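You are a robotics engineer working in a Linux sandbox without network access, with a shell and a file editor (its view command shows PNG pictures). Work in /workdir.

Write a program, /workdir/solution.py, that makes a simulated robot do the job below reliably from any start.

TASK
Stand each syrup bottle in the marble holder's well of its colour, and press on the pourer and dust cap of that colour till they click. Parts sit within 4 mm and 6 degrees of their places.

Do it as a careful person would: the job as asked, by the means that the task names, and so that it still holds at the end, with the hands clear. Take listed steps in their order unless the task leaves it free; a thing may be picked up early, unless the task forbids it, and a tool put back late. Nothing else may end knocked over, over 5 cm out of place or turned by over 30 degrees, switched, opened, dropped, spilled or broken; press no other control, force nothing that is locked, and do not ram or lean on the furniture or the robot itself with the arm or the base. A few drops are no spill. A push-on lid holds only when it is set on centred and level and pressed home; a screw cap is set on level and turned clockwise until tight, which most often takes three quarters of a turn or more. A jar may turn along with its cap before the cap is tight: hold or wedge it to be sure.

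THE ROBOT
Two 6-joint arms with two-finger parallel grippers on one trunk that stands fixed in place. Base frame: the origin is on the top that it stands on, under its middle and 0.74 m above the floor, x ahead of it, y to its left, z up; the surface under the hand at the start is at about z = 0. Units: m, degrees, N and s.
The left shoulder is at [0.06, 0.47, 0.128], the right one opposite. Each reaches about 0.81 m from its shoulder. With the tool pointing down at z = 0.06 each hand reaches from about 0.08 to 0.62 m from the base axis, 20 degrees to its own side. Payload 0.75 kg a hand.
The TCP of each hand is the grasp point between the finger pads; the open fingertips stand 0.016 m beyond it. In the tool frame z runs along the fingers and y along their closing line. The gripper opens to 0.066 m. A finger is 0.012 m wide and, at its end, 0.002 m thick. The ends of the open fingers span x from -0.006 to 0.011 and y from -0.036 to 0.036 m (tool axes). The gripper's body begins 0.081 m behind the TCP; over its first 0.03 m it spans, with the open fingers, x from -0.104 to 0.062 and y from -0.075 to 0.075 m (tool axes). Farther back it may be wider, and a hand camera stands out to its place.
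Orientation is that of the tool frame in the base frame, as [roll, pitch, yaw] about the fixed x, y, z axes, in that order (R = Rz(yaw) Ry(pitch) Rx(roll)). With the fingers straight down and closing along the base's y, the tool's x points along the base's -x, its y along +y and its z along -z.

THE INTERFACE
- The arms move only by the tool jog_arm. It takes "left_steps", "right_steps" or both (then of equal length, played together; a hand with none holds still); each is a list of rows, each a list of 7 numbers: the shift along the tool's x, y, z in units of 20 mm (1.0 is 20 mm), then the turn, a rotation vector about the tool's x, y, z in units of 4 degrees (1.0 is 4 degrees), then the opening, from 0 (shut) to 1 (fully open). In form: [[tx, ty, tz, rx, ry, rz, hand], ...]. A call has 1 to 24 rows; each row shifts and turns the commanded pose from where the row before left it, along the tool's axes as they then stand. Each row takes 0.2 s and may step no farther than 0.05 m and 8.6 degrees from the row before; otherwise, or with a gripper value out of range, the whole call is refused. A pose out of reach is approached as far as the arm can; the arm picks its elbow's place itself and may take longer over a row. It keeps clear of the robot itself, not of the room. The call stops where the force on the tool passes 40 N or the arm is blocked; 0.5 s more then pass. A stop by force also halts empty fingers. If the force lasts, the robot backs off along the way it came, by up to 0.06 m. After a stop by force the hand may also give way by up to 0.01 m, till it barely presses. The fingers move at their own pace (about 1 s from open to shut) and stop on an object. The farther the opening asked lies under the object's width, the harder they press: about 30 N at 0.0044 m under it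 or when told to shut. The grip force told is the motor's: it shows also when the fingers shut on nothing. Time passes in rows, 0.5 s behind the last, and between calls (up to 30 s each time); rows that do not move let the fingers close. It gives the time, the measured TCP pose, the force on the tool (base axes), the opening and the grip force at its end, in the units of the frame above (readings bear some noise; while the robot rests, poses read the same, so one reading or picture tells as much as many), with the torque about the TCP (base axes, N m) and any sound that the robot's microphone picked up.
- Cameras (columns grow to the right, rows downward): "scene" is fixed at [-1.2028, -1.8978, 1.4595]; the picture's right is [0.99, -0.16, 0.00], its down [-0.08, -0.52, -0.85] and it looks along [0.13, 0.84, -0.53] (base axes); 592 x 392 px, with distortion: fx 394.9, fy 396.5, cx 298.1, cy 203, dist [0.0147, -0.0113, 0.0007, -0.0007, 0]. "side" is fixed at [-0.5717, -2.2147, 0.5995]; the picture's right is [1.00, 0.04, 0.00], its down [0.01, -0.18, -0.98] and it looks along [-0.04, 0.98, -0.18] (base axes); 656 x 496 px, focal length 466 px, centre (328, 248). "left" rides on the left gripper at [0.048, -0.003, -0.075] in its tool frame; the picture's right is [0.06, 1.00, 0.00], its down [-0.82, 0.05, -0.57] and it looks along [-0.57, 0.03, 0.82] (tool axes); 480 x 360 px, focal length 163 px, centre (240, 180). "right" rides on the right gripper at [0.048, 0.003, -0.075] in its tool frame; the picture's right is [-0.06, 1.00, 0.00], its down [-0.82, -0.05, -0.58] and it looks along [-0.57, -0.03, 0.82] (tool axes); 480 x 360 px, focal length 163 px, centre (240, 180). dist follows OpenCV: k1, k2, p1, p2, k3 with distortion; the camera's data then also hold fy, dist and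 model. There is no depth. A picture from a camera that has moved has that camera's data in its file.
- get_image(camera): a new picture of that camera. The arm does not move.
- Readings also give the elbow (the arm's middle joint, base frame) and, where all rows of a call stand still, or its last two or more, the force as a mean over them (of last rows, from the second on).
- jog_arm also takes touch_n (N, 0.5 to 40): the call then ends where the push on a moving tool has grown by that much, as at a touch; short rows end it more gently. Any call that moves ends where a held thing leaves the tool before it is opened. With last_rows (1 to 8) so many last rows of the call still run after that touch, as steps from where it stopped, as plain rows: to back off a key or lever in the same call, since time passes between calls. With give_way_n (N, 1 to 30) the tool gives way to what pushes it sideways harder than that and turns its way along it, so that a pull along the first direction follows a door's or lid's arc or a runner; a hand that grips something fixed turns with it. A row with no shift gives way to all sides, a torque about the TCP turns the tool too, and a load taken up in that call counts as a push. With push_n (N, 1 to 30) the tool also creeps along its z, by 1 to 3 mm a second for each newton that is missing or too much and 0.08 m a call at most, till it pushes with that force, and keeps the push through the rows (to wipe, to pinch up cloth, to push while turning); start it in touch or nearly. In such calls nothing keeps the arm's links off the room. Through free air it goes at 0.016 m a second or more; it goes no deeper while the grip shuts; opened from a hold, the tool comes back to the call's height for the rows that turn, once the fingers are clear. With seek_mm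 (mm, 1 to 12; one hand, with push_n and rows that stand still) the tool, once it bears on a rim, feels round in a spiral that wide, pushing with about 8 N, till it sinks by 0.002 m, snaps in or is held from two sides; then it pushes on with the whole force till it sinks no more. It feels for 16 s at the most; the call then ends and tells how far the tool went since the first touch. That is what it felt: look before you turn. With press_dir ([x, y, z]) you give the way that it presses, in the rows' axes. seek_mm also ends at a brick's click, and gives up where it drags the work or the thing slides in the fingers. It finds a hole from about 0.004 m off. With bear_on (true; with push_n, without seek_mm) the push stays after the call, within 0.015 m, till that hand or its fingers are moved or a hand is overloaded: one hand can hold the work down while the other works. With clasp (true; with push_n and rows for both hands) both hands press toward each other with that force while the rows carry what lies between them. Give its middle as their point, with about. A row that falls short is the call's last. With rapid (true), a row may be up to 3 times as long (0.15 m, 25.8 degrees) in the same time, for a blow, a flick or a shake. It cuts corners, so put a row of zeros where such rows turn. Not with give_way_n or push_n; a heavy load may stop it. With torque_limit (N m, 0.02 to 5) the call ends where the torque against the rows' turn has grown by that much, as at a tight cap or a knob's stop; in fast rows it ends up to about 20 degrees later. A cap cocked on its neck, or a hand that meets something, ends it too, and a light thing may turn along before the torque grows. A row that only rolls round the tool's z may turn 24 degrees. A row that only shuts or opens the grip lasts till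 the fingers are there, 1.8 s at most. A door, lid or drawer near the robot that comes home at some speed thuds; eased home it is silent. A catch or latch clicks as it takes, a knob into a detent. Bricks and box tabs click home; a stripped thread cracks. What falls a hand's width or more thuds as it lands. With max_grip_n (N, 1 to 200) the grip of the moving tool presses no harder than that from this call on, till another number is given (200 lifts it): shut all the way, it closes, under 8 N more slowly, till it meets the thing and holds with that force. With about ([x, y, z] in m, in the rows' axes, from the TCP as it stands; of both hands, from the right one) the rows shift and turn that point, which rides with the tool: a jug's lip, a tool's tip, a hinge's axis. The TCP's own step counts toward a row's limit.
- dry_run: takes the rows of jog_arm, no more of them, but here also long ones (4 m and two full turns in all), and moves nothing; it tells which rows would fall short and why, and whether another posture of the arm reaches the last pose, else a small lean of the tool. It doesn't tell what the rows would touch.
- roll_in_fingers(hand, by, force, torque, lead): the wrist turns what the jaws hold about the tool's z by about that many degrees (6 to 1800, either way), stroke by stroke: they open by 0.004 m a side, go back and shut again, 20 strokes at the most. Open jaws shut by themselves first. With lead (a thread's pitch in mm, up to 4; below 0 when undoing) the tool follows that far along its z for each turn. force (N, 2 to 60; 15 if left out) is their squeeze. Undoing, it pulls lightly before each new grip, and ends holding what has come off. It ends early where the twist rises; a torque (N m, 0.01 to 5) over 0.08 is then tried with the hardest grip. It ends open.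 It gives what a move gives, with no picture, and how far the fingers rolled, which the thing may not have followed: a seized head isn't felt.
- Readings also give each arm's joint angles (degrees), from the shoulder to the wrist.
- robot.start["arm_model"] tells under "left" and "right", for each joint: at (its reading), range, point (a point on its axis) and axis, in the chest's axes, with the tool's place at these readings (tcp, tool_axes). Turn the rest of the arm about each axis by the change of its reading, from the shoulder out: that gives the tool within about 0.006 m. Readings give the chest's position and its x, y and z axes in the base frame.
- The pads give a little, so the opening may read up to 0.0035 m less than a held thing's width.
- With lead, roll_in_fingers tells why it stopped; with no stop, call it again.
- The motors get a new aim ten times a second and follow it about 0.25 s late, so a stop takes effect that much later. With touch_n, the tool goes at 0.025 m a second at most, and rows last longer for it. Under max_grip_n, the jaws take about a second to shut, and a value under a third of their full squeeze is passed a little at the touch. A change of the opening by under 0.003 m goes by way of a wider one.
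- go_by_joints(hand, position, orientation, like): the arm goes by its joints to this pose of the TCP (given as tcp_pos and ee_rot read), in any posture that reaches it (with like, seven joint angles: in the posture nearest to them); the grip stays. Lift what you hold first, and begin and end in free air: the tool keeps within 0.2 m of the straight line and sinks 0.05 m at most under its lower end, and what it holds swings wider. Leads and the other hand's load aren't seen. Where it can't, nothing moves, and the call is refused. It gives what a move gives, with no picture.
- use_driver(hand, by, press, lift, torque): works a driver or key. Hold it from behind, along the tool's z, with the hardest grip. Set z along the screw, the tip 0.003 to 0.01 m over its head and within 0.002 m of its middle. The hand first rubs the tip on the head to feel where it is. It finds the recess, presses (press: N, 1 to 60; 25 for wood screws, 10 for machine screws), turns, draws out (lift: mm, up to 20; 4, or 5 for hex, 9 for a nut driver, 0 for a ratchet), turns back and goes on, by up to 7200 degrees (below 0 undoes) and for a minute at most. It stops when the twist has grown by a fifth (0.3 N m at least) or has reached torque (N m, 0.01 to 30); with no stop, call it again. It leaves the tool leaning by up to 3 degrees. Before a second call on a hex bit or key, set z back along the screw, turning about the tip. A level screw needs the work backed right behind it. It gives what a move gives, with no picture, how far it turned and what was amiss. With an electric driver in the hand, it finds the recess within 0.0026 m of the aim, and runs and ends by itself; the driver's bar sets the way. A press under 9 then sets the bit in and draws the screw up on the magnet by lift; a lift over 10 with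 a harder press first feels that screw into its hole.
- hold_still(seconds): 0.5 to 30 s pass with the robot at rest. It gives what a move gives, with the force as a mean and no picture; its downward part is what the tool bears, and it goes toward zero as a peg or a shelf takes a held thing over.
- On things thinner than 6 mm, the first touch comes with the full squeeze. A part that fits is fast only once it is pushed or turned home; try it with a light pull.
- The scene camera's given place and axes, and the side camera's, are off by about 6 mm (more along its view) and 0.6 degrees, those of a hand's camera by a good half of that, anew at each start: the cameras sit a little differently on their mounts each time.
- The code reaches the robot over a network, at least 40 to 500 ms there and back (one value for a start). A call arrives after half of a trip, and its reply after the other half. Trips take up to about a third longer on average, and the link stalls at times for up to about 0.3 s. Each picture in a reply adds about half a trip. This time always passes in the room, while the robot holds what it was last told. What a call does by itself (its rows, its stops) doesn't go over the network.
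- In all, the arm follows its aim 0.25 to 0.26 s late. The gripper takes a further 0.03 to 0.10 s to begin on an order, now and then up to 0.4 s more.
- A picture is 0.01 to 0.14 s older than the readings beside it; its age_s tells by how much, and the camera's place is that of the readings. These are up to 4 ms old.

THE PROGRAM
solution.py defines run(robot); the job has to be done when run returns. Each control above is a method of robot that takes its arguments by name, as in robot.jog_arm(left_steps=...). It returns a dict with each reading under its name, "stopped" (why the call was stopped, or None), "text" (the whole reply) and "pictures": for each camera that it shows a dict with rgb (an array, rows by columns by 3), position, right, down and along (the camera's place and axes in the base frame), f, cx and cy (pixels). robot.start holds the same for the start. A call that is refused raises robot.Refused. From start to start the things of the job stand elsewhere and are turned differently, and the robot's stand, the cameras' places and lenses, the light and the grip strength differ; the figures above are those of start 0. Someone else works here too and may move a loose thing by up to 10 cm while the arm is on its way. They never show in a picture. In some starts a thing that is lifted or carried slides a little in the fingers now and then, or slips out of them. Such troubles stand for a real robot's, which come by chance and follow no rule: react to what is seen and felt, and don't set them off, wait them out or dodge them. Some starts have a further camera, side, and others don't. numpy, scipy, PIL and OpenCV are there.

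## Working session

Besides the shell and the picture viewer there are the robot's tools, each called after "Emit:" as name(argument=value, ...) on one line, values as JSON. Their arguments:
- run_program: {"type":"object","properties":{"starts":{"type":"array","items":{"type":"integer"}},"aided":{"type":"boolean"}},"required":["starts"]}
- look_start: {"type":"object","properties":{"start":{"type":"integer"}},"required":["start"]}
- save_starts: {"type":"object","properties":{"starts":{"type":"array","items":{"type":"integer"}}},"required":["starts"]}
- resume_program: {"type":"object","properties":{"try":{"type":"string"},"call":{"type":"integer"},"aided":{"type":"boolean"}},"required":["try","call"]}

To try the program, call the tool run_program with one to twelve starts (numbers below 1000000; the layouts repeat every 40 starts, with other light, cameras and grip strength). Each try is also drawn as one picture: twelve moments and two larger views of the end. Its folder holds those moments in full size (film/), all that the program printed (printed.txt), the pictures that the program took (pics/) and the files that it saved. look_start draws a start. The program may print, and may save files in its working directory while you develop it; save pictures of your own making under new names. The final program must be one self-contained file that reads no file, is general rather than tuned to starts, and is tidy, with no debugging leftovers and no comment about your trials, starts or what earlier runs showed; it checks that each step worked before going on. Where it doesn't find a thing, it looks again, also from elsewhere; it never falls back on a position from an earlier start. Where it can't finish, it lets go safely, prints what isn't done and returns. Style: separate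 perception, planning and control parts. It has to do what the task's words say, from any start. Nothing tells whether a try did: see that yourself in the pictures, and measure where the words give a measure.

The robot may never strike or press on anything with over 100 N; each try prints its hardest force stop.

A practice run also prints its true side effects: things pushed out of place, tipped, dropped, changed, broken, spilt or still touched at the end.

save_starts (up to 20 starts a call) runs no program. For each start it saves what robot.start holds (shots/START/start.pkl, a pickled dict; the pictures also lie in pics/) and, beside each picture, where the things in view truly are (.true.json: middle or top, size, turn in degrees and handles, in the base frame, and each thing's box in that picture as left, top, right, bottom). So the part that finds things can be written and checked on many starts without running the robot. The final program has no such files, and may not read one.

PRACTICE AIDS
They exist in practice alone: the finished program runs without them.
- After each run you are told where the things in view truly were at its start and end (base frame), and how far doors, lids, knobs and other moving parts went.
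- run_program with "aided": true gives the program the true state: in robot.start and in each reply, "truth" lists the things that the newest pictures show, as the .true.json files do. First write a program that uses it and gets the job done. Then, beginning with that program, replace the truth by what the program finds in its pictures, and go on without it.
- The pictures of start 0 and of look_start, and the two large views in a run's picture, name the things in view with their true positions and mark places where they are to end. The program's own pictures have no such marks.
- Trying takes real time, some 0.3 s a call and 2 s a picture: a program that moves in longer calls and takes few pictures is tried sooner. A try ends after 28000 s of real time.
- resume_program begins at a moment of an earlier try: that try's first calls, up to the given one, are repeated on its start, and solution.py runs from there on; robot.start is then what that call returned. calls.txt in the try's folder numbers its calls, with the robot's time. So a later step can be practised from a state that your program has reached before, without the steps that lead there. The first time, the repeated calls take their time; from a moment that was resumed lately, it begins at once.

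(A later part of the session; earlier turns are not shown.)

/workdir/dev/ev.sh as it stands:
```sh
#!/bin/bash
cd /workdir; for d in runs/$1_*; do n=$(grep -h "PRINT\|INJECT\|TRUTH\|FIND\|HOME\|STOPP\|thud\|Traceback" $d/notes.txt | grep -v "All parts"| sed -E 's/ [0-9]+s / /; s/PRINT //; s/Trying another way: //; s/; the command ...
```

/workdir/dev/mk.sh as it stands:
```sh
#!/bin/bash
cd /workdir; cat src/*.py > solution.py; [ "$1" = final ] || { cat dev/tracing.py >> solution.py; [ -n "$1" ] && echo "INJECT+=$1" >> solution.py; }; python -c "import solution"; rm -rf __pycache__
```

Emit:
run_program(starts=[86,81,83,88], aided=true)

```text
start 86: the program ran to its end; ended at 1196 s after 611 calls; force stops 0; side effects: none; picture: runs/026_start86/film.png
truly, at the start (base frame, m): marble bottle holder middle [0.198, 0.1, 0.021], turned -90.0 degrees; blood orange syrup bottle middle [0.304, 0.206, 0.063], turned 64.0 degrees; lemon syrup bottle middle [0.192, 0.534, 0.063], turned -1.0 degrees; mint syrup bottle middle [0.222, 0.324, 0.063], turned 125.0 degrees; blackcurrant syrup bottle middle [0.254, 0.455, 0.063], turned -82.0 degrees; red pourer middle [0.326, -0.282, 0.031], turned -12.0 degrees; yellow pourer middle [0.318, 0.083, 0.031], turned 24.0 degrees; green pourer middle [0.048, 0.065, 0.031], turned 100.0 degrees; purple pourer middle [0.064, -0.051, 0.031], turned -173.0 degrees; syrup leaflet middle [0.493, 0.084, 0.133], turned -84.0 degrees; pourer stand middle [0.162, -0.255, 0.013], turned -90.0 degrees
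truly, at the end (base frame, m): marble bottle holder middle [0.198, 0.1, 0.021], turned -90.0 degrees; blood orange syrup bottle middle [0.21, 0.214, 0.077], turned 44.0 degrees; lemon syrup bottle middle [0.207, 0.138, 0.077], turned 46.0 degrees; mint syrup bottle middle [0.209, 0.063, 0.077], turned 107.0 degrees; blackcurrant syrup bottle middle [0.21, -0.013, 0.077], turned -108.0 degrees; red pourer middle [0.21, 0.214, 0.154], turned 72.0 degrees; yellow pourer middle [0.207, 0.138, 0.154], turned -1.0 degrees; yellow dust cap middle [0.207, 0.138, 0.177], turned 143.0 degrees; green pourer middle [0.209, 0.063, 0.154], turned 52.0 degrees; green dust cap middle [0.209, 0.063, 0.177], turned 115.0 degrees; purple pourer middle [0.21, -0.013, 0.154], turned -161.0 degrees; purple dust cap middle [0.21, -0.013, 0.177], turned 31.0 degrees; pourer stand middle [0.162, -0.255, 0.013], turned -90.0 degrees
4 remarks; All parts are in their places. calls 611 t 1196 cpu 85

start 81: the program ran to its end; ended at 1064 s after 603 calls; force stops 0; side effects: none; picture: runs/026_start81/film.png
truly, at the start (base frame, m): marble bottle holder middle [0.314, 0.033, 0.021], turned -85.0 degrees; blood orange syrup bottle middle [0.335, 0.254, 0.063], turned 56.0 degrees; lemon syrup bottle middle [0.132, 0.09, 0.063], turned -8.0 degrees; mint syrup bottle middle [0.234, 0.251, 0.063], turned -94.0 degrees; blackcurrant syrup bottle middle [0.14, 0.264, 0.063], turned 136.0 degrees; red pourer middle [0.439, 0.117, 0.031], turned 42.0 degrees; red dust cap middle [0.285, -0.318, 0.04], turned 88.0 degrees; yellow pourer middle [0.078, -0.058, 0.031], turned 82.0 degrees; yellow dust cap middle [0.361, -0.185, 0.04], turned 9.0 degrees; green dust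 cap middle [0.287, -0.26, 0.04], turned 88.0 degrees; purple pourer middle [0.444, -0.236, 0.031], turned -5.0 degrees; purple dust cap middle [0.275, -0.348, 0.04], turned 146.0 degrees; pourer stand middle [0.316, -0.29, 0.013], turned -92.0 degrees; syrup leaflet middle [0.6, 0.118, 0.133], turned -92.0 degrees
truly, at the end (base frame, m): marble bottle holder middle [0.314, 0.033, 0.021], turned -85.0 degrees; blood orange syrup bottle middle [0.316, 0.15, 0.077], turned 49.0 degrees; lemon syrup bottle middle [0.321, 0.071, 0.077], turned 59.0 degrees; mint syrup bottle middle [0.328, -0.005, 0.077], turned -104.0 degrees; blackcurrant syrup bottle middle [0.335, -0.08, 0.077], turned 87.0 degrees; red pourer middle [0.316, 0.15, 0.154], turned -31.0 degrees; red dust cap middle [0.316, 0.15, 0.177], turned 160.0 degrees; yellow pourer middle [0.321, 0.071, 0.154], turned 131.0 degrees; yellow dust cap middle [0.321, 0.071, 0.177], turned -4.0 degrees; green pourer middle [0.328, -0.005, 0.154], turned 95.0 degrees; pourer stand middle [0.316, -0.29, 0.013], turned -92.0 degrees
3 remarks; All parts are in their places. calls 603 t 1064 cpu 84

start 83: the program ran to its end; ended at 1322 s after 645 calls; force stops 0; side effects: none; picture: runs/026_start83/film.png
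truly, at the start (base frame, m): marble bottle holder middle [0.289, 0.063, 0.021], turned -91.0 degrees; blood orange syrup bottle middle [0.273, 0.464, 0.063], turned -33.0 degrees; lemon syrup bottle middle [0.133, 0.156, 0.063], turned 116.0 degrees; mint syrup bottle middle [0.487, 0.33, 0.063], turned 144.0 degrees; blackcurrant syrup bottle middle [0.24, 0.332, 0.063], turned -9.0 degrees; red pourer middle [0.361, -0.483, 0.031], turned -69.0 degrees; red dust cap middle [0.289, -0.301, 0.04], turned 90.0 degrees; yellow pourer middle [0.133, -0.205, 0.031], turned -130.0 degrees; yellow dust cap middle [0.327, -0.264, 0.04], turned 22.0 degrees; green pourer middle [0.411, 0.026, 0.031], turned 173.0 degrees; green dust cap middle [0.294, -0.177, 0.04], turned 120.0 degrees; purple pourer middle [0.499, -0.383, 0.031], turned 107.0 degrees; purple dust cap middle [0.288, -0.359, 0.04], turned 90.0 degrees; pourer stand middle [0.319, -0.272, 0.013], turned -90.0 degrees; syrup leaflet middle [0.578, -0.086, 0.133], turned -92.0 degrees
truly, at the end (base frame, m): marble bottle holder middle [0.289, 0.063, 0.021], turned -91.0 degrees; blood orange syrup bottle middle [0.303, 0.179, 0.077], turned -82.0 degrees; lemon syrup bottle middle [0.301, 0.102, 0.077], turned 129.0 degrees; mint syrup bottle middle [0.3, 0.026, 0.077], turned 97.0 degrees; blackcurrant syrup bottle middle [0.297, -0.051, 0.077], turned -82.0 degrees; red pourer middle [0.303, 0.179, 0.154], turned -21.0 degrees; red dust cap middle [0.303, 0.179, 0.177], turned -170.0 degrees; yellow pourer middle [0.301, 0.102, 0.154], turned -81.0 degrees; yellow dust cap middle [0.301, 0.102, 0.177], turned -50.0 degrees; green pourer middle [0.3, 0.026, 0.154], turned 92.0 degrees; green dust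 cap middle [0.3, 0.026, 0.177], turned 108.0 degrees; purple pourer middle [0.297, -0.051, 0.154], turned 143.0 degrees; purple dust cap middle [0.297, -0.051, 0.177], turned 126.0 degrees; pourer stand middle [0.319, -0.272, 0.013], turned -90.0 degrees
6 remarks; All parts are in their places. calls 645 t 1322 cpu 96

start 88: the program ran to its end; ended at 1482 s after 661 calls; force stops 0; side effects: none; picture: runs/026_start88/film.png
truly, at the start (base frame, m): marble bottle holder middle [0.267, 0.119, 0.021], turned 7.0 degrees; blood orange syrup bottle middle [0.158, 0.256, 0.063], turned -108.0 degrees; lemon syrup bottle middle [0.19, 0.409, 0.063], turned -68.0 degrees; mint syrup bottle middle [0.374, 0.314, 0.063], turned 168.0 degrees; blackcurrant syrup bottle middle [0.467, 0.335, 0.063], turned -18.0 degrees; red pourer middle [0.448, -0.099, 0.031], turned 46.0 degrees; red dust cap middle [0.294, -0.255, 0.04], turned -25.0 degrees; yellow dust cap middle [0.287, -0.1, 0.04], turned 50.0 degrees; green dust cap middle [0.327, -0.242, 0.04], turned -16.0 degrees; purple pourer middle [0.358, 0.0, 0.031], turned -141.0 degrees; purple dust cap middle [0.36, -0.263, 0.04], turned -113.0 degrees; syrup leaflet middle [0.613, 0.041, 0.133], turned -94.0 degrees; pourer stand middle [0.313, -0.203, 0.013], turned -89.0 degrees
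truly, at the end (base frame, m): marble bottle holder middle [0.267, 0.119, 0.021], turned 7.0 degrees; blood orange syrup bottle middle [0.153, 0.116, 0.077], turned -117.0 degrees; lemon syrup bottle middle [0.227, 0.126, 0.077], turned 99.0 degrees; mint syrup bottle middle [0.304, 0.135, 0.077], turned 147.0 degrees; blackcurrant syrup bottle middle [0.379, 0.146, 0.077], turned -47.0 degrees; yellow pourer middle [0.227, 0.126, 0.154], turned -145.0 degrees; yellow dust cap middle [0.227, 0.126, 0.177], turned -3.0 degrees; green pourer middle [0.304, 0.135, 0.154], turned 108.0 degrees; green dust cap middle [0.304, 0.135, 0.177], turned 113.0 degrees; purple pourer middle [0.379, 0.146, 0.154], turned 172.0 degrees; purple dust cap middle [0.379, 0.146, 0.177], turned -39.0 degrees; pourer stand middle [0.313, -0.203, 0.013], turned -89.0 degrees
6 remarks; All parts are in their places. calls 661 t 1482 cpu 91
```

```bash
cd /workdir && dev/ev.sh 026 150
```

```text
# runs/026_start81
89 INJECTED wedge TRUE(-0,0,0) tilt 0
91 INJECTED drop
92 injected.
101 HOME? red bottle 3 True
101 FIND 3 rb:e(0,-0,-1)
127 INJECTED wedge TRUE(-18,8,11) tilt 22
129 INJECTED drop
130 injected.
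139 FIND 3 yb:e(0,-0,-0)
171 INJECTED wedge TRUE(-0,1,0) tilt 0
173 INJECTED drop
174 injected.
183 HOME? green bottle 3 True
183 FIND 3 gb:e(0,-1,-1)
# runs/026_start83
95 INJECTED wedge TRUE(0,0,0) tilt 0
97 INJECTED drop
98 injected.
107 HOME? red bottle 3 True
107 FIND 3 rb:e(0,-0,-1)
134 INJECTED wedge TRUE(0,0,0) tilt 0
136 INJECTED drop
137 injected.
146 HOME? yellow bottle 3 True
146 FIND 3 yb:e(-0,-0,-1)
182 INJECTED wedge TRUE(-0,0,0) tilt 0
184 INJECTED drop
185 injected.
194 HOME? green bottle 3 True
194 FIND 3 gb:e(0,-0,-1)
558 TRUTH moved red dust cap [0.289, -0.301, 0.04] [0.353, -0.259, 0.04] 0
564 the fingers did not shut on the red dust cap as they should.
568 the red dust cap is not as it was last seen.
573 the red dust cap is not as it was last seen.
# runs/026_start86
97 INJECTED wedge TRUE(0,0,0) tilt 0
99 INJECTED drop
100 injected.
109 HOME? red bottle 3 True
109 FIND 3 rb:e(0,-0,-1)
138 INJECTED wedge TRUE(1,-0,0) tilt 0
140 INJECTED drop
141 injected.
150 HOME? green bottle 3 True
150 FIND 3 gb:e(-1,-0,-1)
184 INJECTED wedge TRUE(-1,-1,0) tilt 0
186 INJECTED drop
187 injected.
196 HOME? purple bottle 3 True
196 FIND 3 pb:e(1,1,-1)
553 The green dust cap did not go in.
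603 HOME? green dust cap 3 False
603 HOME? purple dust cap 3 False
# runs/026_start88
91 INJECTED wedge TRUE(1,-0,0) tilt 0
93 INJECTED drop
94 injected.
103 HOME? red bottle 3 True
103 FIND 3 rb:e(-1,-0,-1)
135 INJECTED wedge TRUE(8,10,10) tilt 14
137 INJECTED drop
138 injected.
147 FIND 3 gb:e(-1,-2,-0)
175 INJECTED wedge TRUE(7,13,10) tilt 16
177 INJECTED drop
178 injected.
187 FIND 3 pb:e(-0,-1,2)
201 TRUTH moved mint syrup bottle [0.311, 0.145, 0.087] [0.304, 0.135, 0.077] 0
218 TRUTH moved blackcurrant syrup bottle [0.386, 0.156, 0.087] [0.378, 0.145, 0.077] 0
232 the green bottle is not as it was last seen.
241 HOME? green bottle 3 True
241 FIND 3 gb:e(-1,-0,-1)
277 the purple bottle is not as it was last seen.
286 HOME? purple bottle 3 True
286 FIND 3 pb:e(1,-1,-1)
488 TRUTH moved yellow dust cap [0.287, -0.1, 0.04] [0.311, -0.174, 0.04] 0
491 the yellow dust cap is not as it was last seen.
```

```bash
cd /workdir && grep -A22 "^139 .*FIND" runs/026_start81/notes.txt | cut -c1-140; grep -n "== take" runs/026_start81/notes.txt | head -9; echo; awk '$1>=187 && $1<=232' runs/026_start88/notes.txt | grep -v "held\|holder" | cut -c1-140; echo; awk '$1>=548 && $1<=585' runs/026_start83/notes.txt | cut -c1-140
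```

```text
139 271s FIND 3 yb:e(0,-0,-0)
139 271s == take green bottle left at (234,253,123) slope 18 cost 1 
142 279s  recognise green bottle e(-0,1,1) lean 0
144 285s  settled in 2 (0.2,0.1,-0.1)
145 285s  recognise green bottle e(-0,0,0) lean 0
145 285s  measure green bottle 2 q0.80/205 d(-0.0,0.1,0.1) e(-0,0,0)
149 292s  lowered in 4 (0.8,0.4,-0.7) 
151 293s  gripped hold(3.1,0.0,8.1) ax(-17.9,-0.2) -> hold(3.3,0.2,8.2) ax(-17.8,0.8) w 24.3 e(-2,-0,0)
153 295s  held hold(3.3,0.2,8.2) ax(-17.7,0.8) q0.79/110 w 24.3 e(-2,0,1) lean 1 T0
156 303s carried final (329,-2,138) slope 18 q (-60,25,73,-2,64,-4)
157 303s  held hold(3.3,0.1,8.1) ax(-17.6,0.8) q0.75/110 w 24.3 e(1,1,1) lean 0 T1
157 303s  holder 1 q0.96/109 d(-0.1,-0.1,-0.5) (-0.3,0.3,-0.0)
159 308s  settled in 2 (0.3,0.1,-0.8)
160 308s  held hold(3.3,0.2,8.2) ax(-17.8,0.3) q0.75/110 w 24.3 e(-0,1,1) lean 0 T0
160 308s  holder 2 q0.96/222 d(-0.5,0.1,-0.4) (-0.3,0.7,-0.1)
161 312s  settled in 1 (0.2,0.2,-0.5)
162 312s  held hold(3.3,0.1,8.1) ax(-17.5,0.8) q0.78/110 w 24.3 e(0,0,1) lean 1 T0
162 312s  holder 2 q0.96/222 d(-0.6,0.3,-0.1) (-0.2,0.7,-0.0)
163 315s  settled in 1 (-0.3,0.3,2.0)
164 315s  held hold(3.3,0.1,8.1) ax(-17.6,0.7) q0.79/110 w 24.3 e(0,-0,0) lean 0 T0
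164 315s  holder 2 q0.94/222 d(-0.6,0.0,-0.5) (-0.3,0.6,-0.1)
166 321s  settled in 2 (-0.4,0.4,0.8)
169 325s  lowered in 3 (-0.2,-0.7,1.0) TRUE(-12,-8,15) tilt 17
5:62 112s == take red bottle left at (336,254,123) slope 10 cost 0 
26:101 204s == take yellow bottle left at (133,90,125) slope 10 cost 1 
46:139 271s == take green bottle left at (234,253,123) slope 18 cost 1 
73:183 354s == take green bottle right at (329,-1,138) slope 18 cost 1 
97:217 409s == take red bottle left at (315,149,138) slope 10 cost 1 
121:251 463s == take yellow bottle left at (285,92,146) slope 32 cost 2 
139:281 512s == take purple bottle left at (138,266,123) slope 34 cost 3 
160:315 572s == take purple pourer right at (447,-233,31) slope 10 cost 1 
179:343 618s == take red pourer left at (440,117,31) slope 0 cost 1 

187 443s FIND 3 pb:e(-0,-1,2)
187 443s == take red bottle left at (153,114,138) slope 10 cost 1 
190 452s  recognise red bottle e(-0,-1,-1) lean 0
194 465s  settled in 4 (-0.5,0.6,1.1)
195 465s  recognise red bottle e(1,-0,1) lean 0
195 465s  measure red bottle 2 q0.90/180 d(-0.1,-0.0,-0.1) e(1,-0,1)
198 472s  lowered in 3 (0.4,1.2,-0.2) 
200 474s  gripped hold(2.1,-0.0,7.8) ax(-10.1,-0.1) -> hold(2.0,0.7,8.1) ax(-9.8,-0.3) w 24.3 e(1,0,0)
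201 476s TRUTH moved mint syrup bottle [0.311, 0.145, 0.087] [0.304, 0.135, 0.077] 0
203 479s carried final (153,115,138) slope 9 q (-70,2,106,-11,71,77)
207 489s  settled in 3 (0.3,0.5,0.2)
209 493s  settled in 1 (0.2,0.4,-0.9)
213 503s  settled in 3 (0.5,0.0,0.7)
214 503s  over TRUE(0,2,39) tilt 1
218 510s TRUTH moved blackcurrant syrup bottle [0.386, 0.156, 0.087] [0.378, 0.145, 0.077] 0
220 514s  lowered in 6 (1.6,0.4,1.5) TRUE(1,1,0) tilt 0
221 515s  bear 4 (2.0,0.3,1.4) TRUE(1,1,0) tilt 0
225 521s  released TRUE(1,1,0) tilt 0
225 521s == take green bottle left at (321,155,147) slope 4 cost 1 
229 532s  recognise green bottle e(-1,-2,21) lean 0
231 540s  settled in 2 (0.3,0.3,-1.3)
232 540s  recognise green bottle None
232 540s PRINT Trying another way: the green bottle is not as it was last seen.

550 1119s  released TRUE(0,0,0) tilt 0
550 1119s == take red dust cap right at (283,-299,50) slope 0 cost 8 
554 1128s  recognise red dust cap e(-3,0,-2) lean 0
556 1135s  settled in 2 (-0.4,-0.5,-0.3)
557 1135s  recognise red dust cap e(-2,1,-2) lean 0
557 1135s  measure red dust cap 2 q0.90/120 d(-1.2,-1.2,4.3) e(-3,-0,3)
558 1137s TRUTH moved red dust cap [0.289, -0.301, 0.04] [0.353, -0.259, 0.04] 0
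561 1142s  lowered in 4 (-1.1,0.1,-0.2) 
564 1146s PRINT Trying another way: the fingers did not shut on the red dust cap as they should.
565 1149s == take red dust cap right at (283,-304,54) slope 0 cost 8 
568 1156s  recognise red dust cap e(2,0,-6) lean 90
568 1156s PRINT Trying another way: the red dust cap is not as it was last seen.
569 1159s == take red dust cap right at (340,-262,43) slope 40 cost 9 L
573 1172s  recognise red dust cap e(-2,-0,-1) lean 0
573 1172s PRINT Trying another way: the red dust cap is not as it was last seen.
574 1175s == take red dust cap right at (348,-259,50) slope 0 cost 8 
577 1184s  recognise red dust cap e(-1,-0,-1) lean 0
578 1188s  settled in 1 (0.9,-0.0,-1.8)
579 1188s  recognise red dust cap e(-2,-0,-0) lean 0
579 1188s  measure red dust cap 2 q0.93/120 d(0.4,0.1,-0.7) e(-2,-0,-1)
582 1194s  lowered in 3 (-0.5,0.9,-1.1) 
584 1195s  gripped hold(2.3,0.0,6.7) ax(0.1,0.0) -> hold(2.7,-0.3,6.6) ax(-0.2,-0.1) w 14.1 e(-2,0,-1)
```

```bash
cd /workdir && dev/mk.sh && tail -c 300 solution.py
```

```text
'wb'));pickle.dump(Trace.snaps,open('snaps.pkl','wb'));open('notes.txt','w').write('\n'.join(Trace.notes)+'\n')
        P=[n for n in Trace.notes if 'PRINT' in n];_print(len(P)-1,'remarks;',P[-1].split('PRINT ')[1] if P else '','calls',Trace.calls,'t %.0f cpu %.0f'%(Trace.t,time.process_time()-t0))
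```

Emit:
run_program(starts=[90,92,93,94,95,96,97,98,99,100,101,102], aided=true)

```text
start 90: the program ran to its end; ended at 877 s after 490 calls; force stops 0; side effects: none; picture: runs/027_start90/film.png
truly, at the start (base frame, m): marble bottle holder middle [0.298, 0.15, 0.021], turned -90.0 degrees; blood orange syrup bottle middle [0.407, 0.211, 0.063], turned 141.0 degrees; lemon syrup bottle middle [0.142, 0.14, 0.063], turned -81.0 degrees; mint syrup bottle middle [0.429, 0.48, 0.063], turned 167.0 degrees; blackcurrant syrup bottle middle [0.161, 0.574, 0.063], turned -164.0 degrees; red pourer middle [0.425, 0.079, 0.031], turned -103.0 degrees; red dust cap middle [0.339, -0.272, 0.04], turned 85.0 degrees; yellow pourer middle [0.413, -0.02, 0.031], turned 45.0 degrees; yellow dust cap middle [0.288, -0.084, 0.04], turned -176.0 degrees; green dust cap middle [0.263, -0.143, 0.04], turned 98.0 degrees; purple dust cap middle [0.305, -0.205, 0.04], turned -65.0 degrees; pourer stand middle [0.297, -0.167, 0.013], turned -82.0 degrees; syrup leaflet middle [0.609, 0.111, 0.133], turned -83.0 degrees
truly, at the end (base frame, m): marble bottle holder middle [0.298, 0.15, 0.021], turned -90.0 degrees; blood orange syrup bottle middle [0.309, 0.265, 0.077], turned 131.0 degrees; lemon syrup bottle middle [0.31, 0.19, 0.077], turned -58.0 degrees; mint syrup bottle middle [0.309, 0.113, 0.077], turned 106.0 degrees; blackcurrant syrup bottle middle [0.309, 0.037, 0.077], turned -117.0 degrees; yellow pourer middle [0.31, 0.19, 0.154], turned 45.0 degrees; yellow dust cap middle [0.31, 0.19, 0.177], turned -175.0 degrees; green pourer middle [0.309, 0.113, 0.154], turned -8.0 degrees; green dust cap middle [0.309, 0.113, 0.177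], turned 108.0 degrees; purple pourer middle [0.309, 0.037, 0.154], turned -146.0 degrees; pourer stand middle [0.297, -0.167, 0.013], turned -82.0 degrees
1 remarks; All parts are in their places. calls 490 t 877 cpu 78

start 92: the program ran to its end; ended at 1002 s after 553 calls; force stops 0; side effects: none; picture: runs/027_start92/film.png
truly, at the start (base frame, m): marble bottle holder middle [0.214, 0.12, 0.021], turned 93.0 degrees; blood orange syrup bottle middle [0.389, 0.139, 0.063], turned 78.0 degrees; lemon syrup bottle middle [0.06, 0.258, 0.063], turned -3.0 degrees; mint syrup bottle middle [0.367, 0.462, 0.063], turned -166.0 degrees; blackcurrant syrup bottle middle [0.342, 0.386, 0.063], turned -75.0 degrees; red pourer middle [0.323, 0.008, 0.031], turned 126.0 degrees; red dust cap middle [0.254, -0.218, 0.04], turned -155.0 degrees; yellow pourer middle [0.387, -0.365, 0.031], turned 134.0 degrees; yellow dust cap middle [0.233, -0.111, 0.04], turned 85.0 degrees; green pourer middle [0.512, -0.172, 0.031], turned -23.0 degrees; green dust cap middle [0.256, -0.182, 0.04], turned 129.0 degrees; purple pourer middle [0.446, -0.158, 0.031], turned -23.0 degrees; purple dust cap middle [0.194, -0.278, 0.04], turned -5.0 degrees; pourer stand middle [0.255, -0.2, 0.013], turned -95.0 degrees; syrup leaflet middle [0.586, 0.175, 0.133], turned -85.0 degrees
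truly, at the end (base frame, m): marble bottle holder middle [0.214, 0.12, 0.021], turned 93.0 degrees; blood orange syrup bottle middle [0.208, 0.007, 0.077], turned 40.0 degrees; lemon syrup bottle middle [0.203, 0.081, 0.077], turned 10.0 degrees; mint syrup bottle middle [0.203, 0.158, 0.077], turned 135.0 degrees; blackcurrant syrup bottle middle [0.196, 0.234, 0.077], turned -123.0 degrees; red pourer middle [0.208, 0.007, 0.154], turned 89.0 degrees; red dust cap middle [0.208, 0.007, 0.177], turned -144.0 degrees; yellow pourer middle [0.203, 0.081, 0.154], turned 158.0 degrees; yellow dust cap middle [0.203, 0.081, 0.177], turned 135.0 degrees; green pourer middle [0.203, 0.158, 0.154], turned 38.0 degrees; purple pourer middle [0.196, 0.234, 0.154], turned 62.0 degrees; purple dust cap middle [0.196, 0.234, 0.177], turned 33.0 degrees; pourer stand middle [0.255, -0.2, 0.013], turned -95.0 degrees
0 remarks; All parts are in their places. calls 553 t 1002 cpu 104

start 93: the program ran to its end; ended at 920 s after 515 calls; force stops 0; side effects: none; picture: runs/027_start93/film.png
truly, at the start (base frame, m): marble bottle holder middle [0.202, -0.001, 0.021], turned 80.0 degrees; blood orange syrup bottle middle [0.183, 0.245, 0.063], turned 70.0 degrees; lemon syrup bottle middle [0.38, 0.312, 0.063], turned -54.0 degrees; mint syrup bottle middle [0.149, 0.331, 0.063], turned 51.0 degrees; blackcurrant syrup bottle middle [0.266, 0.248, 0.063], turned 95.0 degrees; red pourer middle [0.367, -0.298, 0.013], turned 93.0 degrees; red dust cap middle [0.214, -0.31, 0.04], turned -83.0 degrees; yellow pourer middle [0.125, -0.248, 0.031], turned 20.0 degrees; yellow dust cap middle [0.271, -0.254, 0.04], turned 27.0 degrees; green pourer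 middle [0.483, -0.376, 0.031], turned 66.0 degrees; green dust cap middle [0.233, -0.369, 0.04], turned 5.0 degrees; purple pourer middle [0.195, -0.495, 0.031], turned 36.0 degrees; purple dust cap middle [0.255, -0.325, 0.04], turned -26.0 degrees; syrup leaflet middle [0.492, -0.066, 0.133], turned -84.0 degrees; pourer stand middle [0.245, -0.305, 0.013], turned -87.0 degrees
truly, at the end (base frame, m): marble bottle holder middle [0.202, -0.001, 0.021], turned 80.0 degrees; blood orange syrup bottle middle [0.17, -0.111, 0.077], turned 34.0 degrees; lemon syrup bottle middle [0.184, -0.037, 0.077], turned -102.0 degrees; mint syrup bottle middle [0.197, 0.037, 0.077], turned 122.0 degrees; blackcurrant syrup bottle middle [0.213, 0.114, 0.077], turned 85.0 degrees; red pourer middle [0.17, -0.111, 0.154], turned -133.0 degrees; red dust cap middle [0.17, -0.111, 0.177], turned -23.0 degrees; yellow pourer middle [0.184, -0.037, 0.154], turned 32.0 degrees; yellow dust cap middle [0.184, -0.037, 0.177], turned 63.0 degrees; green pourer middle [0.197, 0.037, 0.154], turned 126.0 degrees; green dust cap middle [0.197, 0.037, 0.177], turned -25.0 degrees; purple pourer middle [0.213, 0.114, 0.154], turned -23.0 degrees; purple dust cap middle [0.213, 0.114, 0.177], turned -36.0 degrees; pourer stand middle [0.245, -0.305, 0.013], turned -87.0 degrees
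0 remarks; All parts are in their places. calls 515 t 920 cpu 98

start 94: the program ran to its end; ended at 960 s after 442 calls; force stops 0; side effects: none; picture: runs/027_start94/film.png
truly, at the start (base frame, m): marble bottle holder middle [0.225, 0.065, 0.021], turned 7.0 degrees; blood orange syrup bottle middle [0.193, 0.451, 0.063], turned -23.0 degrees; lemon syrup bottle middle [0.19, 0.233, 0.063], turned 52.0 degrees; mint syrup bottle middle [0.213, 0.568, 0.063], turned -103.0 degrees; blackcurrant syrup bottle middle [0.307, 0.351, 0.063], turned 177.0 degrees; red pourer middle [0.092, -0.125, 0.013], turned 85.0 degrees; yellow pourer middle [0.406, -0.13, 0.031], turned 37.0 degrees; yellow dust cap middle [0.181, -0.069, 0.04], turned 175.0 degrees; green pourer middle [0.384, 0.258, 0.031], turned -49.0 degrees; green dust cap middle [0.209, -0.122, 0.04], turned -95.0 degrees; purple pourer middle [0.252, -0.301, 0.031], turned -53.0 degrees; syrup leaflet middle [0.539, 0.165, 0.133], turned -89.0 degrees; pourer stand middle [0.227, -0.141, 0.013], turned -93.0 degrees
truly, at the end (base frame, m): marble bottle holder middle [0.225, 0.065, 0.021], turned 7.0 degrees; blood orange syrup bottle middle [0.111, 0.061, 0.077], turned 48.0 degrees; lemon syrup bottle middle [0.188, 0.071, 0.077], turned 38.0 degrees; mint syrup bottle middle [0.263, 0.082, 0.077], turned -134.0 degrees; blackcurrant syrup bottle middle [0.337, 0.089, 0.077], turned 142.0 degrees; red pourer middle [0.111, 0.061, 0.154], turned -69.0 degrees; red dust cap middle [0.111, 0.061, 0.177], turned -137.0 degrees; yellow pourer middle [0.188, 0.071, 0.154], turned 73.0 degrees; yellow dust cap middle [0.188, 0.071, 0.177], turned 180.0 degrees; green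 pourer middle [0.263, 0.082, 0.154], turned -73.0 degrees; green dust cap middle [0.263, 0.082, 0.177], turned -83.0 degrees; purple pourer middle [0.337, 0.089, 0.154], turned -78.0 degrees; purple dust cap middle [0.337, 0.089, 0.177], turned 18.0 degrees; syrup leaflet middle [0.539, 0.165, 0.133], turned -89.0 degrees; pourer stand middle [0.227, -0.141, 0.013], turned -93.0 degrees
0 remarks; All parts are in their places. calls 442 t 960 cpu 79

start 95: the program ran to its end; ended at 843 s after 415 calls; force stops 0; side effects: none; picture: runs/027_start95/film.png
truly, at the start (base frame, m): marble bottle holder middle [0.26, -0.026, 0.021], turned 20.0 degrees; blood orange syrup bottle middle [0.347, 0.213, 0.063], turned -148.0 degrees; lemon syrup bottle middle [0.243, 0.384, 0.063], turned -52.0 degrees; mint syrup bottle middle [0.158, 0.189, 0.063], turned -69.0 degrees; blackcurrant syrup bottle middle [0.37, 0.309, 0.063], turned 76.0 degrees; red pourer middle [0.475, -0.332, 0.031], turned 29.0 degrees; red dust cap middle [0.296, -0.391, 0.04], turned -126.0 degrees; yellow pourer middle [0.477, -0.196, 0.031], turned 86.0 degrees; yellow dust cap middle [0.277, -0.252, 0.04], turned 93.0 degrees; green pourer middle [0.12, -0.303, 0.031], turned -42.0 degrees; green dust cap middle [0.28, -0.31, 0.04], turned 93.0 degrees; purple pourer middle [0.419, -0.165, 0.031], turned -85.0 degrees; purple dust cap middle [0.303, -0.352, 0.04], turned 76.0 degrees; pourer stand middle [0.311, -0.337, 0.013], turned -87.0 degrees
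truly, at the end (base frame, m): marble bottle holder middle [0.26, -0.026, 0.021], turned 20.0 degrees; blood orange syrup bottle middle [0.15, -0.055, 0.077], turned 179.0 degrees; lemon syrup bottle middle [0.221, -0.03, 0.077], turned -130.0 degrees; mint syrup bottle middle [0.292, -0.003, 0.077], turned -59.0 degrees; blackcurrant syrup bottle middle [0.363, 0.021, 0.077], turned 52.0 degrees; yellow pourer middle [0.221, -0.03, 0.154], turned 60.0 degrees; yellow dust cap middle [0.221, -0.03, 0.177], turned 93.0 degrees; green dust cap middle [0.292, -0.003, 0.177], turned 158.0 degrees; pourer stand middle [0.311, -0.337, 0.013], turned -87.0 degrees
0 remarks; All parts are in their places. calls 415 t 843 cpu 63

start 96: the program ran to its end; ended at 993 s after 454 calls; force stops 0; side effects: none; picture: runs/027_start96/film.png
truly, at the start (base frame, m): marble bottle holder middle [0.282, -0.004, 0.021], turned 2.0 degrees; blood orange syrup bottle middle [0.329, 0.163, 0.063], turned -51.0 degrees; lemon syrup bottle middle [0.187, 0.182, 0.063], turned -60.0 degrees; mint syrup bottle middle [0.348, 0.358, 0.063], turned 135.0 degrees; blackcurrant syrup bottle middle [0.536, 0.147, 0.063], turned -158.0 degrees; red pourer middle [0.337, -0.156, 0.031], turned -131.0 degrees; red dust cap middle [0.424, -0.405, 0.04], turned -2.0 degrees; yellow pourer middle [0.25, -0.274, 0.031], turned 54.0 degrees; yellow dust cap middle [0.417, -0.441, 0.04], turned -13.0 degrees; green pourer middle [0.172, -0.1, 0.031], turned -5.0 degrees; green dust cap middle [0.367, -0.388, 0.04], turned -174.0 degrees; purple pourer middle [0.039, -0.115, 0.031], turned -2.0 degrees; purple dust cap middle [0.351, -0.485, 0.04], turned 95.0 degrees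; pourer stand middle [0.374, -0.396, 0.013], turned -85.0 degrees; syrup leaflet middle [0.579, -0.134, 0.133], turned -86.0 degrees
truly, at the end (base frame, m): marble bottle holder middle [0.282, -0.004, 0.021], turned 2.0 degrees; blood orange syrup bottle middle [0.17, 0.003, 0.077], turned -85.0 degrees; lemon syrup bottle middle [0.245, 0.004, 0.077], turned -60.0 degrees; mint syrup bottle middle [0.321, 0.008, 0.077], turned 99.0 degrees; blackcurrant syrup bottle middle [0.396, 0.009, 0.077], turned 156.0 degrees; red pourer middle [0.17, 0.003, 0.154], turned -86.0 degrees; yellow pourer middle [0.245, 0.004, 0.154], turned 91.0 degrees; green pourer middle [0.321, 0.008, 0.154], turned 20.0 degrees; pourer stand middle [0.374, -0.396, 0.013], turned -85.0 degrees
1 remarks; All parts are in their places. calls 454 t 992 cpu 70

start 97: the program ran to its end; ended at 1033 s after 492 calls; force stops 0; side effects: none; picture: runs/027_start97/film.png
truly, at the start (base frame, m): marble bottle holder middle [0.239, 0.04, 0.021], turned 80.0 degrees; blood orange syrup bottle middle [0.365, 0.241, 0.063], turned 103.0 degrees; lemon syrup bottle middle [0.328, 0.326, 0.063], turned 122.0 degrees; mint syrup bottle middle [0.167, 0.339, 0.063], turned -85.0 degrees; blackcurrant syrup bottle middle [0.278, 0.43, 0.063], turned -54.0 degrees; red pourer middle [0.306, -0.427, 0.031], turned 43.0 degrees; red dust cap middle [0.292, -0.283, 0.04], turned -177.0 degrees; yellow pourer middle [0.481, -0.307, 0.031], turned -38.0 degrees; yellow dust cap middle [0.261, -0.267, 0.04], turned 21.0 degrees; green pourer middle [0.158, -0.266, 0.031], turned -22.0 degrees; green dust cap middle [0.283, -0.232, 0.04], turned 89.0 degrees; purple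 pourer middle [0.469, -0.242, 0.031], turned 56.0 degrees; purple dust cap middle [0.28, -0.348, 0.04], turned 89.0 degrees; pourer stand middle [0.312, -0.262, 0.013], turned -91.0 degrees; syrup leaflet middle [0.548, 0.104, 0.133], turned -101.0 degrees
truly, at the end (base frame, m): marble bottle holder middle [0.239, 0.04, 0.021], turned 80.0 degrees; blood orange syrup bottle middle [0.209, -0.071, 0.077], turned 68.0 degrees; lemon syrup bottle middle [0.222, 0.006, 0.077], turned 73.0 degrees; mint syrup bottle middle [0.235, 0.079, 0.077], turned -26.0 degrees; blackcurrant syrup bottle middle [0.249, 0.154, 0.077], turned -100.0 degrees; red pourer middle [0.209, -0.071, 0.154], turned 55.0 degrees; yellow pourer middle [0.222, 0.006, 0.154], turned 22.0 degrees; yellow dust cap middle [0.222, 0.006, 0.177], turned 48.0 degrees; green pourer middle [0.235, 0.079, 0.154], turned -95.0 degrees; green dust cap middle [0.235, 0.079, 0.177], turned 97.0 degrees; purple pourer middle [0.249, 0.154, 0.154], turned -135.0 degrees; purple dust cap middle [0.249, 0.154, 0.177], turned 44.0 degrees; pourer stand middle [0.312, -0.262, 0.013], turned -91.0 degrees
2 remarks; All parts are in their places. calls 492 t 1033 cpu 76

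start 98: the program ran to its end; ended at 811 s after 450 calls; force stops 0; side effects: none; picture: runs/027_start98/film.png
truly, at the start (base frame, m): marble bottle holder middle [0.291, 0.018, 0.021], turned -89.0 degrees; blood orange syrup bottle middle [0.395, -0.067, 0.063], turned -153.0 degrees; lemon syrup bottle middle [0.225, 0.25, 0.063], turned 179.0 degrees; mint syrup bottle middle [0.322, 0.332, 0.063], turned -14.0 degrees; blackcurrant syrup bottle middle [0.399, 0.129, 0.063], turned -4.0 degrees; red dust cap middle [0.349, -0.251, 0.04], turned -92.0 degrees; yellow dust cap middle [0.291, -0.296, 0.04], turned -22.0 degrees; green pourer middle [0.155, -0.298, 0.031], turned 149.0 degrees; green dust cap middle [0.288, -0.333, 0.04], turned -157.0 degrees; purple pourer middle [0.444, -0.271, 0.031], turned -148.0 degrees; purple dust cap middle [0.346, -0.405, 0.04], turned -148.0 degrees; pourer stand middle [0.316, -0.298, 0.013], turned -88.0 degrees; syrup leaflet middle [0.592, 0.078, 0.133], turned -84.0 degrees
truly, at the end (base frame, m): marble bottle holder middle [0.291, 0.018, 0.021], turned -89.0 degrees; blood orange syrup bottle middle [0.3, 0.133, 0.077], turned -153.0 degrees; lemon syrup bottle middle [0.301, 0.058, 0.077], turned 167.0 degrees; mint syrup bottle middle [0.302, -0.021, 0.077], turned -49.0 degrees; blackcurrant syrup bottle middle [0.303, -0.095, 0.077], turned -16.0 degrees; red pourer middle [0.3, 0.133, 0.154], turned 89.0 degrees; red dust cap middle [0.3, 0.133, 0.177], turned -137.0 degrees; yellow pourer middle [0.301, 0.058, 0.154], turned -46.0 degrees; yellow dust cap middle [0.301, 0.058, 0.177], turned -10.0 degrees; green pourer middle [0.302, -0.021, 0.154], turned -91.0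 degrees; purple pourer middle [0.303, -0.095, 0.154], turned -111.0 degrees; pourer stand middle [0.316, -0.298, 0.013], turned -88.0 degrees
0 remarks; All parts are in their places. calls 450 t 811 cpu 70

start 99: the program ran to its end; ended at 898 s after 493 calls; force stops 0; side effects: none; picture: runs/027_start99/film.png
truly, at the start (base frame, m): marble bottle holder middle [0.237, 0.054, 0.021], turned 143.0 degrees; blood orange syrup bottle middle [0.304, 0.311, 0.063], turned 15.0 degrees; lemon syrup bottle middle [0.191, 0.413, 0.063], turned -26.0 degrees; mint syrup bottle middle [0.302, 0.492, 0.063], turned 88.0 degrees; blackcurrant syrup bottle middle [0.168, 0.32, 0.063], turned 115.0 degrees; red pourer middle [0.293, -0.441, 0.031], turned 98.0 degrees; red dust cap middle [0.192, -0.295, 0.04], turned -43.0 degrees; yellow pourer middle [0.462, -0.168, 0.031], turned -84.0 degrees; green pourer middle [0.389, -0.369, 0.031], turned -49.0 degrees; purple pourer middle [0.177, -0.409, 0.031], turned 84.0 degrees; syrup leaflet middle [0.533, 0.169, 0.133], turned -84.0 degrees; pourer stand middle [0.218, -0.236, 0.013], turned -80.0 degrees
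truly, at the end (base frame, m): marble bottle holder middle [0.237, 0.054, 0.021], turned 143.0 degrees; blood orange syrup bottle middle [0.321, -0.025, 0.077], turned -11.0 degrees; lemon syrup bottle middle [0.261, 0.023, 0.077], turned 144.0 degrees; mint syrup bottle middle [0.198, 0.068, 0.077], turned 16.0 degrees; blackcurrant syrup bottle middle [0.138, 0.112, 0.077], turned 40.0 degrees; red pourer middle [0.321, -0.025, 0.154], turned 158.0 degrees; red dust cap middle [0.321, -0.025, 0.177], turned 17.0 degrees; yellow pourer middle [0.261, 0.023, 0.154], turned -59.0 degrees; yellow dust cap middle [0.261, 0.023, 0.177], turned 33.0 degrees; green pourer middle [0.198, 0.068, 0.154], turned 0.0 degrees; green dust cap middle [0.198, 0.068, 0.177], turned -93.0 degrees; purple pourer middle [0.138, 0.112, 0.154], turned -156.0 degrees; purple dust cap middle [0.138, 0.112, 0.177], turned 65.0 degrees; pourer stand middle [0.218, -0.236, 0.013], turned -80.0 degrees; syrup leaflet middle [0.533, 0.169, 0.133], turned -84.0 degrees
2 remarks; All parts are in their places. calls 493 t 898 cpu 73

start 100: the program ran to its end; ended at 965 s after 495 calls; force stops 0; side effects: none; picture: runs/027_start100/film.png
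truly, at the start (base frame, m): marble bottle holder middle [0.269, 0.052, 0.021], turned -50.0 degrees; blood orange syrup bottle middle [0.471, 0.233, 0.063], turned 112.0 degrees; lemon syrup bottle middle [0.114, 0.26, 0.063], turned -127.0 degrees; mint syrup bottle middle [0.369, 0.349, 0.063], turned -4.0 degrees; blackcurrant syrup bottle middle [0.227, 0.412, 0.063], turned 42.0 degrees; red pourer middle [0.277, -0.069, 0.013], turned -175.0 degrees; red dust cap middle [0.288, -0.294, 0.04], turned 90.0 degrees; yellow pourer middle [0.209, -0.162, 0.031], turned -150.0 degrees; yellow dust cap middle [0.308, -0.225, 0.04], turned -179.0 degrees; green pourer middle [0.254, -0.43, 0.031], turned -34.0 degrees; green dust cap middle [0.271, -0.251, 0.04], turned -57.0 degrees; purple pourer middle [0.448, -0.206, 0.031], turned -178.0 degrees; purple dust cap middle [0.276, -0.334, 0.04], turned -53.0 degrees; pourer stand middle [0.318, -0.265, 0.013], turned -90.0 degrees; syrup leaflet middle [0.586, -0.066, 0.133], turned -92.0 degrees
truly, at the end (base frame, m): marble bottle holder middle [0.269, 0.052, 0.021], turned -50.0 degrees; blood orange syrup bottle middle [0.205, 0.146, 0.077], turned 78.0 degrees; lemon syrup bottle middle [0.252, 0.09, 0.077], turned -115.0 degrees; mint syrup bottle middle [0.302, 0.03, 0.077], turned -53.0 degrees; blackcurrant syrup bottle middle [0.351, -0.029, 0.077], turned -78.0 degrees; red pourer middle [0.205, 0.146, 0.154], turned -131.0 degrees; red dust cap middle [0.205, 0.146, 0.177], turned -125.0 degrees; yellow pourer middle [0.252, 0.09, 0.154], turned -138.0 degrees; yellow dust cap middle [0.252, 0.09, 0.177], turned -145.0 degrees; green pourer middle [0.302, 0.03, 0.154], turned -107.0 degrees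; green dust cap middle [0.302, 0.03, 0.177], turned 15.0 degrees; purple pourer middle [0.351, -0.029, 0.154], turned -155.0 degrees; purple dust cap middle [0.351, -0.029, 0.177], turned -41.0 degrees; pourer stand middle [0.318, -0.265, 0.013], turned -90.0 degrees
1 remarks; All parts are in their places. calls 495 t 965 cpu 86

start 101: the program ran to its end; ended at 849 s after 449 calls; force stops 0; side effects: none; picture: runs/027_start101/film.png
truly, at the start (base frame, m): marble bottle holder middle [0.26, 0.02, 0.021], turned 100.0 degrees; blood orange syrup bottle middle [0.102, 0.074, 0.063], turned 24.0 degrees; lemon syrup bottle middle [0.334, 0.33, 0.063], turned 128.0 degrees; mint syrup bottle middle [0.236, 0.309, 0.063], turned 35.0 degrees; blackcurrant syrup bottle middle [0.036, 0.159, 0.063], turned 44.0 degrees; red pourer middle [0.438, -0.376, 0.031], turned -61.0 degrees; red dust cap middle [0.255, -0.298, 0.04], turned 20.0 degrees; yellow pourer middle [0.371, -0.395, 0.031], turned 129.0 degrees; yellow dust cap middle [0.238, -0.228, 0.04], turned 90.0 degrees; green pourer middle [0.372, -0.155, 0.031], turned 75.0 degrees; green dust cap middle [0.293, -0.247, 0.04], turned -74.0 degrees; purple pourer middle [0.173, -0.235, 0.031], turned 164.0 degrees; purple dust cap middle [0.242, -0.379, 0.04], turned -74.0 degrees; syrup leaflet middle [0.526, -0.092, 0.133], turned -93.0 degrees; pourer stand middle [0.268, -0.315, 0.013], turned -90.0 degrees
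truly, at the end (base frame, m): marble bottle holder middle [0.26, 0.02, 0.021], turned 100.0 degrees; blood orange syrup bottle middle [0.267, -0.094, 0.077], turned 0.0 degrees; lemon syrup bottle middle [0.254, -0.02, 0.077], turned 93.0 degrees; mint syrup bottle middle [0.244, 0.054, 0.077], turned 10.0 degrees; blackcurrant syrup bottle middle [0.232, 0.13, 0.077], turned 68.0 degrees; red pourer middle [0.267, -0.094, 0.154], turned -13.0 degrees; yellow pourer middle [0.254, -0.02, 0.154], turned -169.0 degrees; yellow dust cap middle [0.254, -0.02, 0.177], turned 94.0 degrees; green pourer middle [0.244, 0.054, 0.154], turned 51.0 degrees; green dust cap middle [0.244, 0.054, 0.177], turned -61.0 degrees; purple pourer middle [0.232, 0.13, 0.154], turned -112.0 degrees; purple dust cap middle [0.232, 0.13, 0.177], turned -112.0 degrees; pourer stand middle [0.268, -0.315, 0.013], turned -90.0 degrees
0 remarks; All parts are in their places. calls 449 t 849 cpu 70

start 102: the program ran to its end; ended at 946 s after 512 calls; force stops 0; side effects: none; picture: runs/027_start102/film.png
truly, at the start (base frame, m): marble bottle holder middle [0.298, 0.15, 0.021], turned -90.0 degrees; blood orange syrup bottle middle [0.193, 0.157, 0.063], turned 143.0 degrees; lemon syrup bottle middle [0.401, 0.154, 0.063], turned -103.0 degrees; mint syrup bottle middle [0.18, 0.37, 0.063], turned -176.0 degrees; blackcurrant syrup bottle middle [0.362, 0.4, 0.063], turned 169.0 degrees; red pourer middle [0.239, -0.213, 0.031], turned -63.0 degrees; red dust cap middle [0.315, -0.234, 0.04], turned 113.0 degrees; yellow pourer middle [0.126, -0.084, 0.031], turned 77.0 degrees; yellow dust cap middle [0.287, -0.167, 0.04], turned 141.0 degrees;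 green pourer middle [0.165, -0.301, 0.031], turned 100.0 degrees; green dust cap middle [0.33, -0.13, 0.04], turned -45.0 degrees; purple pourer middle [0.495, -0.062, 0.031], turned 11.0 degrees; purple dust cap middle [0.286, -0.272, 0.04], turned 86.0 degrees; pourer stand middle [0.318, -0.165, 0.013], turned -90.0 degrees; syrup leaflet middle [0.579, 0.246, 0.133], turned -79.0 degrees
truly, at the end (base frame, m): marble bottle holder middle [0.298, 0.15, 0.021], turned -90.0 degrees; blood orange syrup bottle middle [0.308, 0.264, 0.077], turned 169.0 degrees; lemon syrup bottle middle [0.309, 0.19, 0.077], turned -116.0 degrees; mint syrup bottle middle [0.307, 0.113, 0.077], turned -93.0 degrees; blackcurrant syrup bottle middle [0.31, 0.035, 0.077], turned 119.0 degrees; red pourer middle [0.308, 0.264, 0.154], turned 54.0 degrees; red dust cap middle [0.308, 0.264, 0.177], turned -162.0 degrees; yellow pourer middle [0.309, 0.19, 0.154], turned 111.0 degrees; yellow dust cap middle [0.309, 0.19, 0.177], turned 165.0 degrees; green pourer middle [0.307, 0.113, 0.154], turned -152.0 degrees; green dust cap middle [0.308, 0.113, 0.177], turned -34.0 degrees; purple pourer middle [0.31, 0.035, 0.154], turned 28.0 degrees; purple dust cap middle [0.31, 0.035, 0.177], turned 123.0 degrees; syrup leaflet middle [0.579, 0.246, 0.133], turned -79.0 degrees; pourer stand middle [0.318, -0.165, 0.013], turned -90.0 degrees
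1 remarks; All parts are in their places. calls 512 t 946 cpu 121
```

```bash
cd /workdir && dev/ev.sh 027 130
```

```text
# runs/027_start100
297 the red pourer is not as it was last seen.
# runs/027_start102
325 the purple pourer is not as it was last seen.
# runs/027_start90
220 The red pourer did not go in.
483 HOME? green dust cap 3 False
# runs/027_start96
402 The green dust cap did not go in.
# runs/027_start97
430 The green dust cap did not go in.
469 The purple dust cap did not go in.
# runs/027_start99
302 the right arm cannot reach that far.
308 the right arm cannot reach that far.
```

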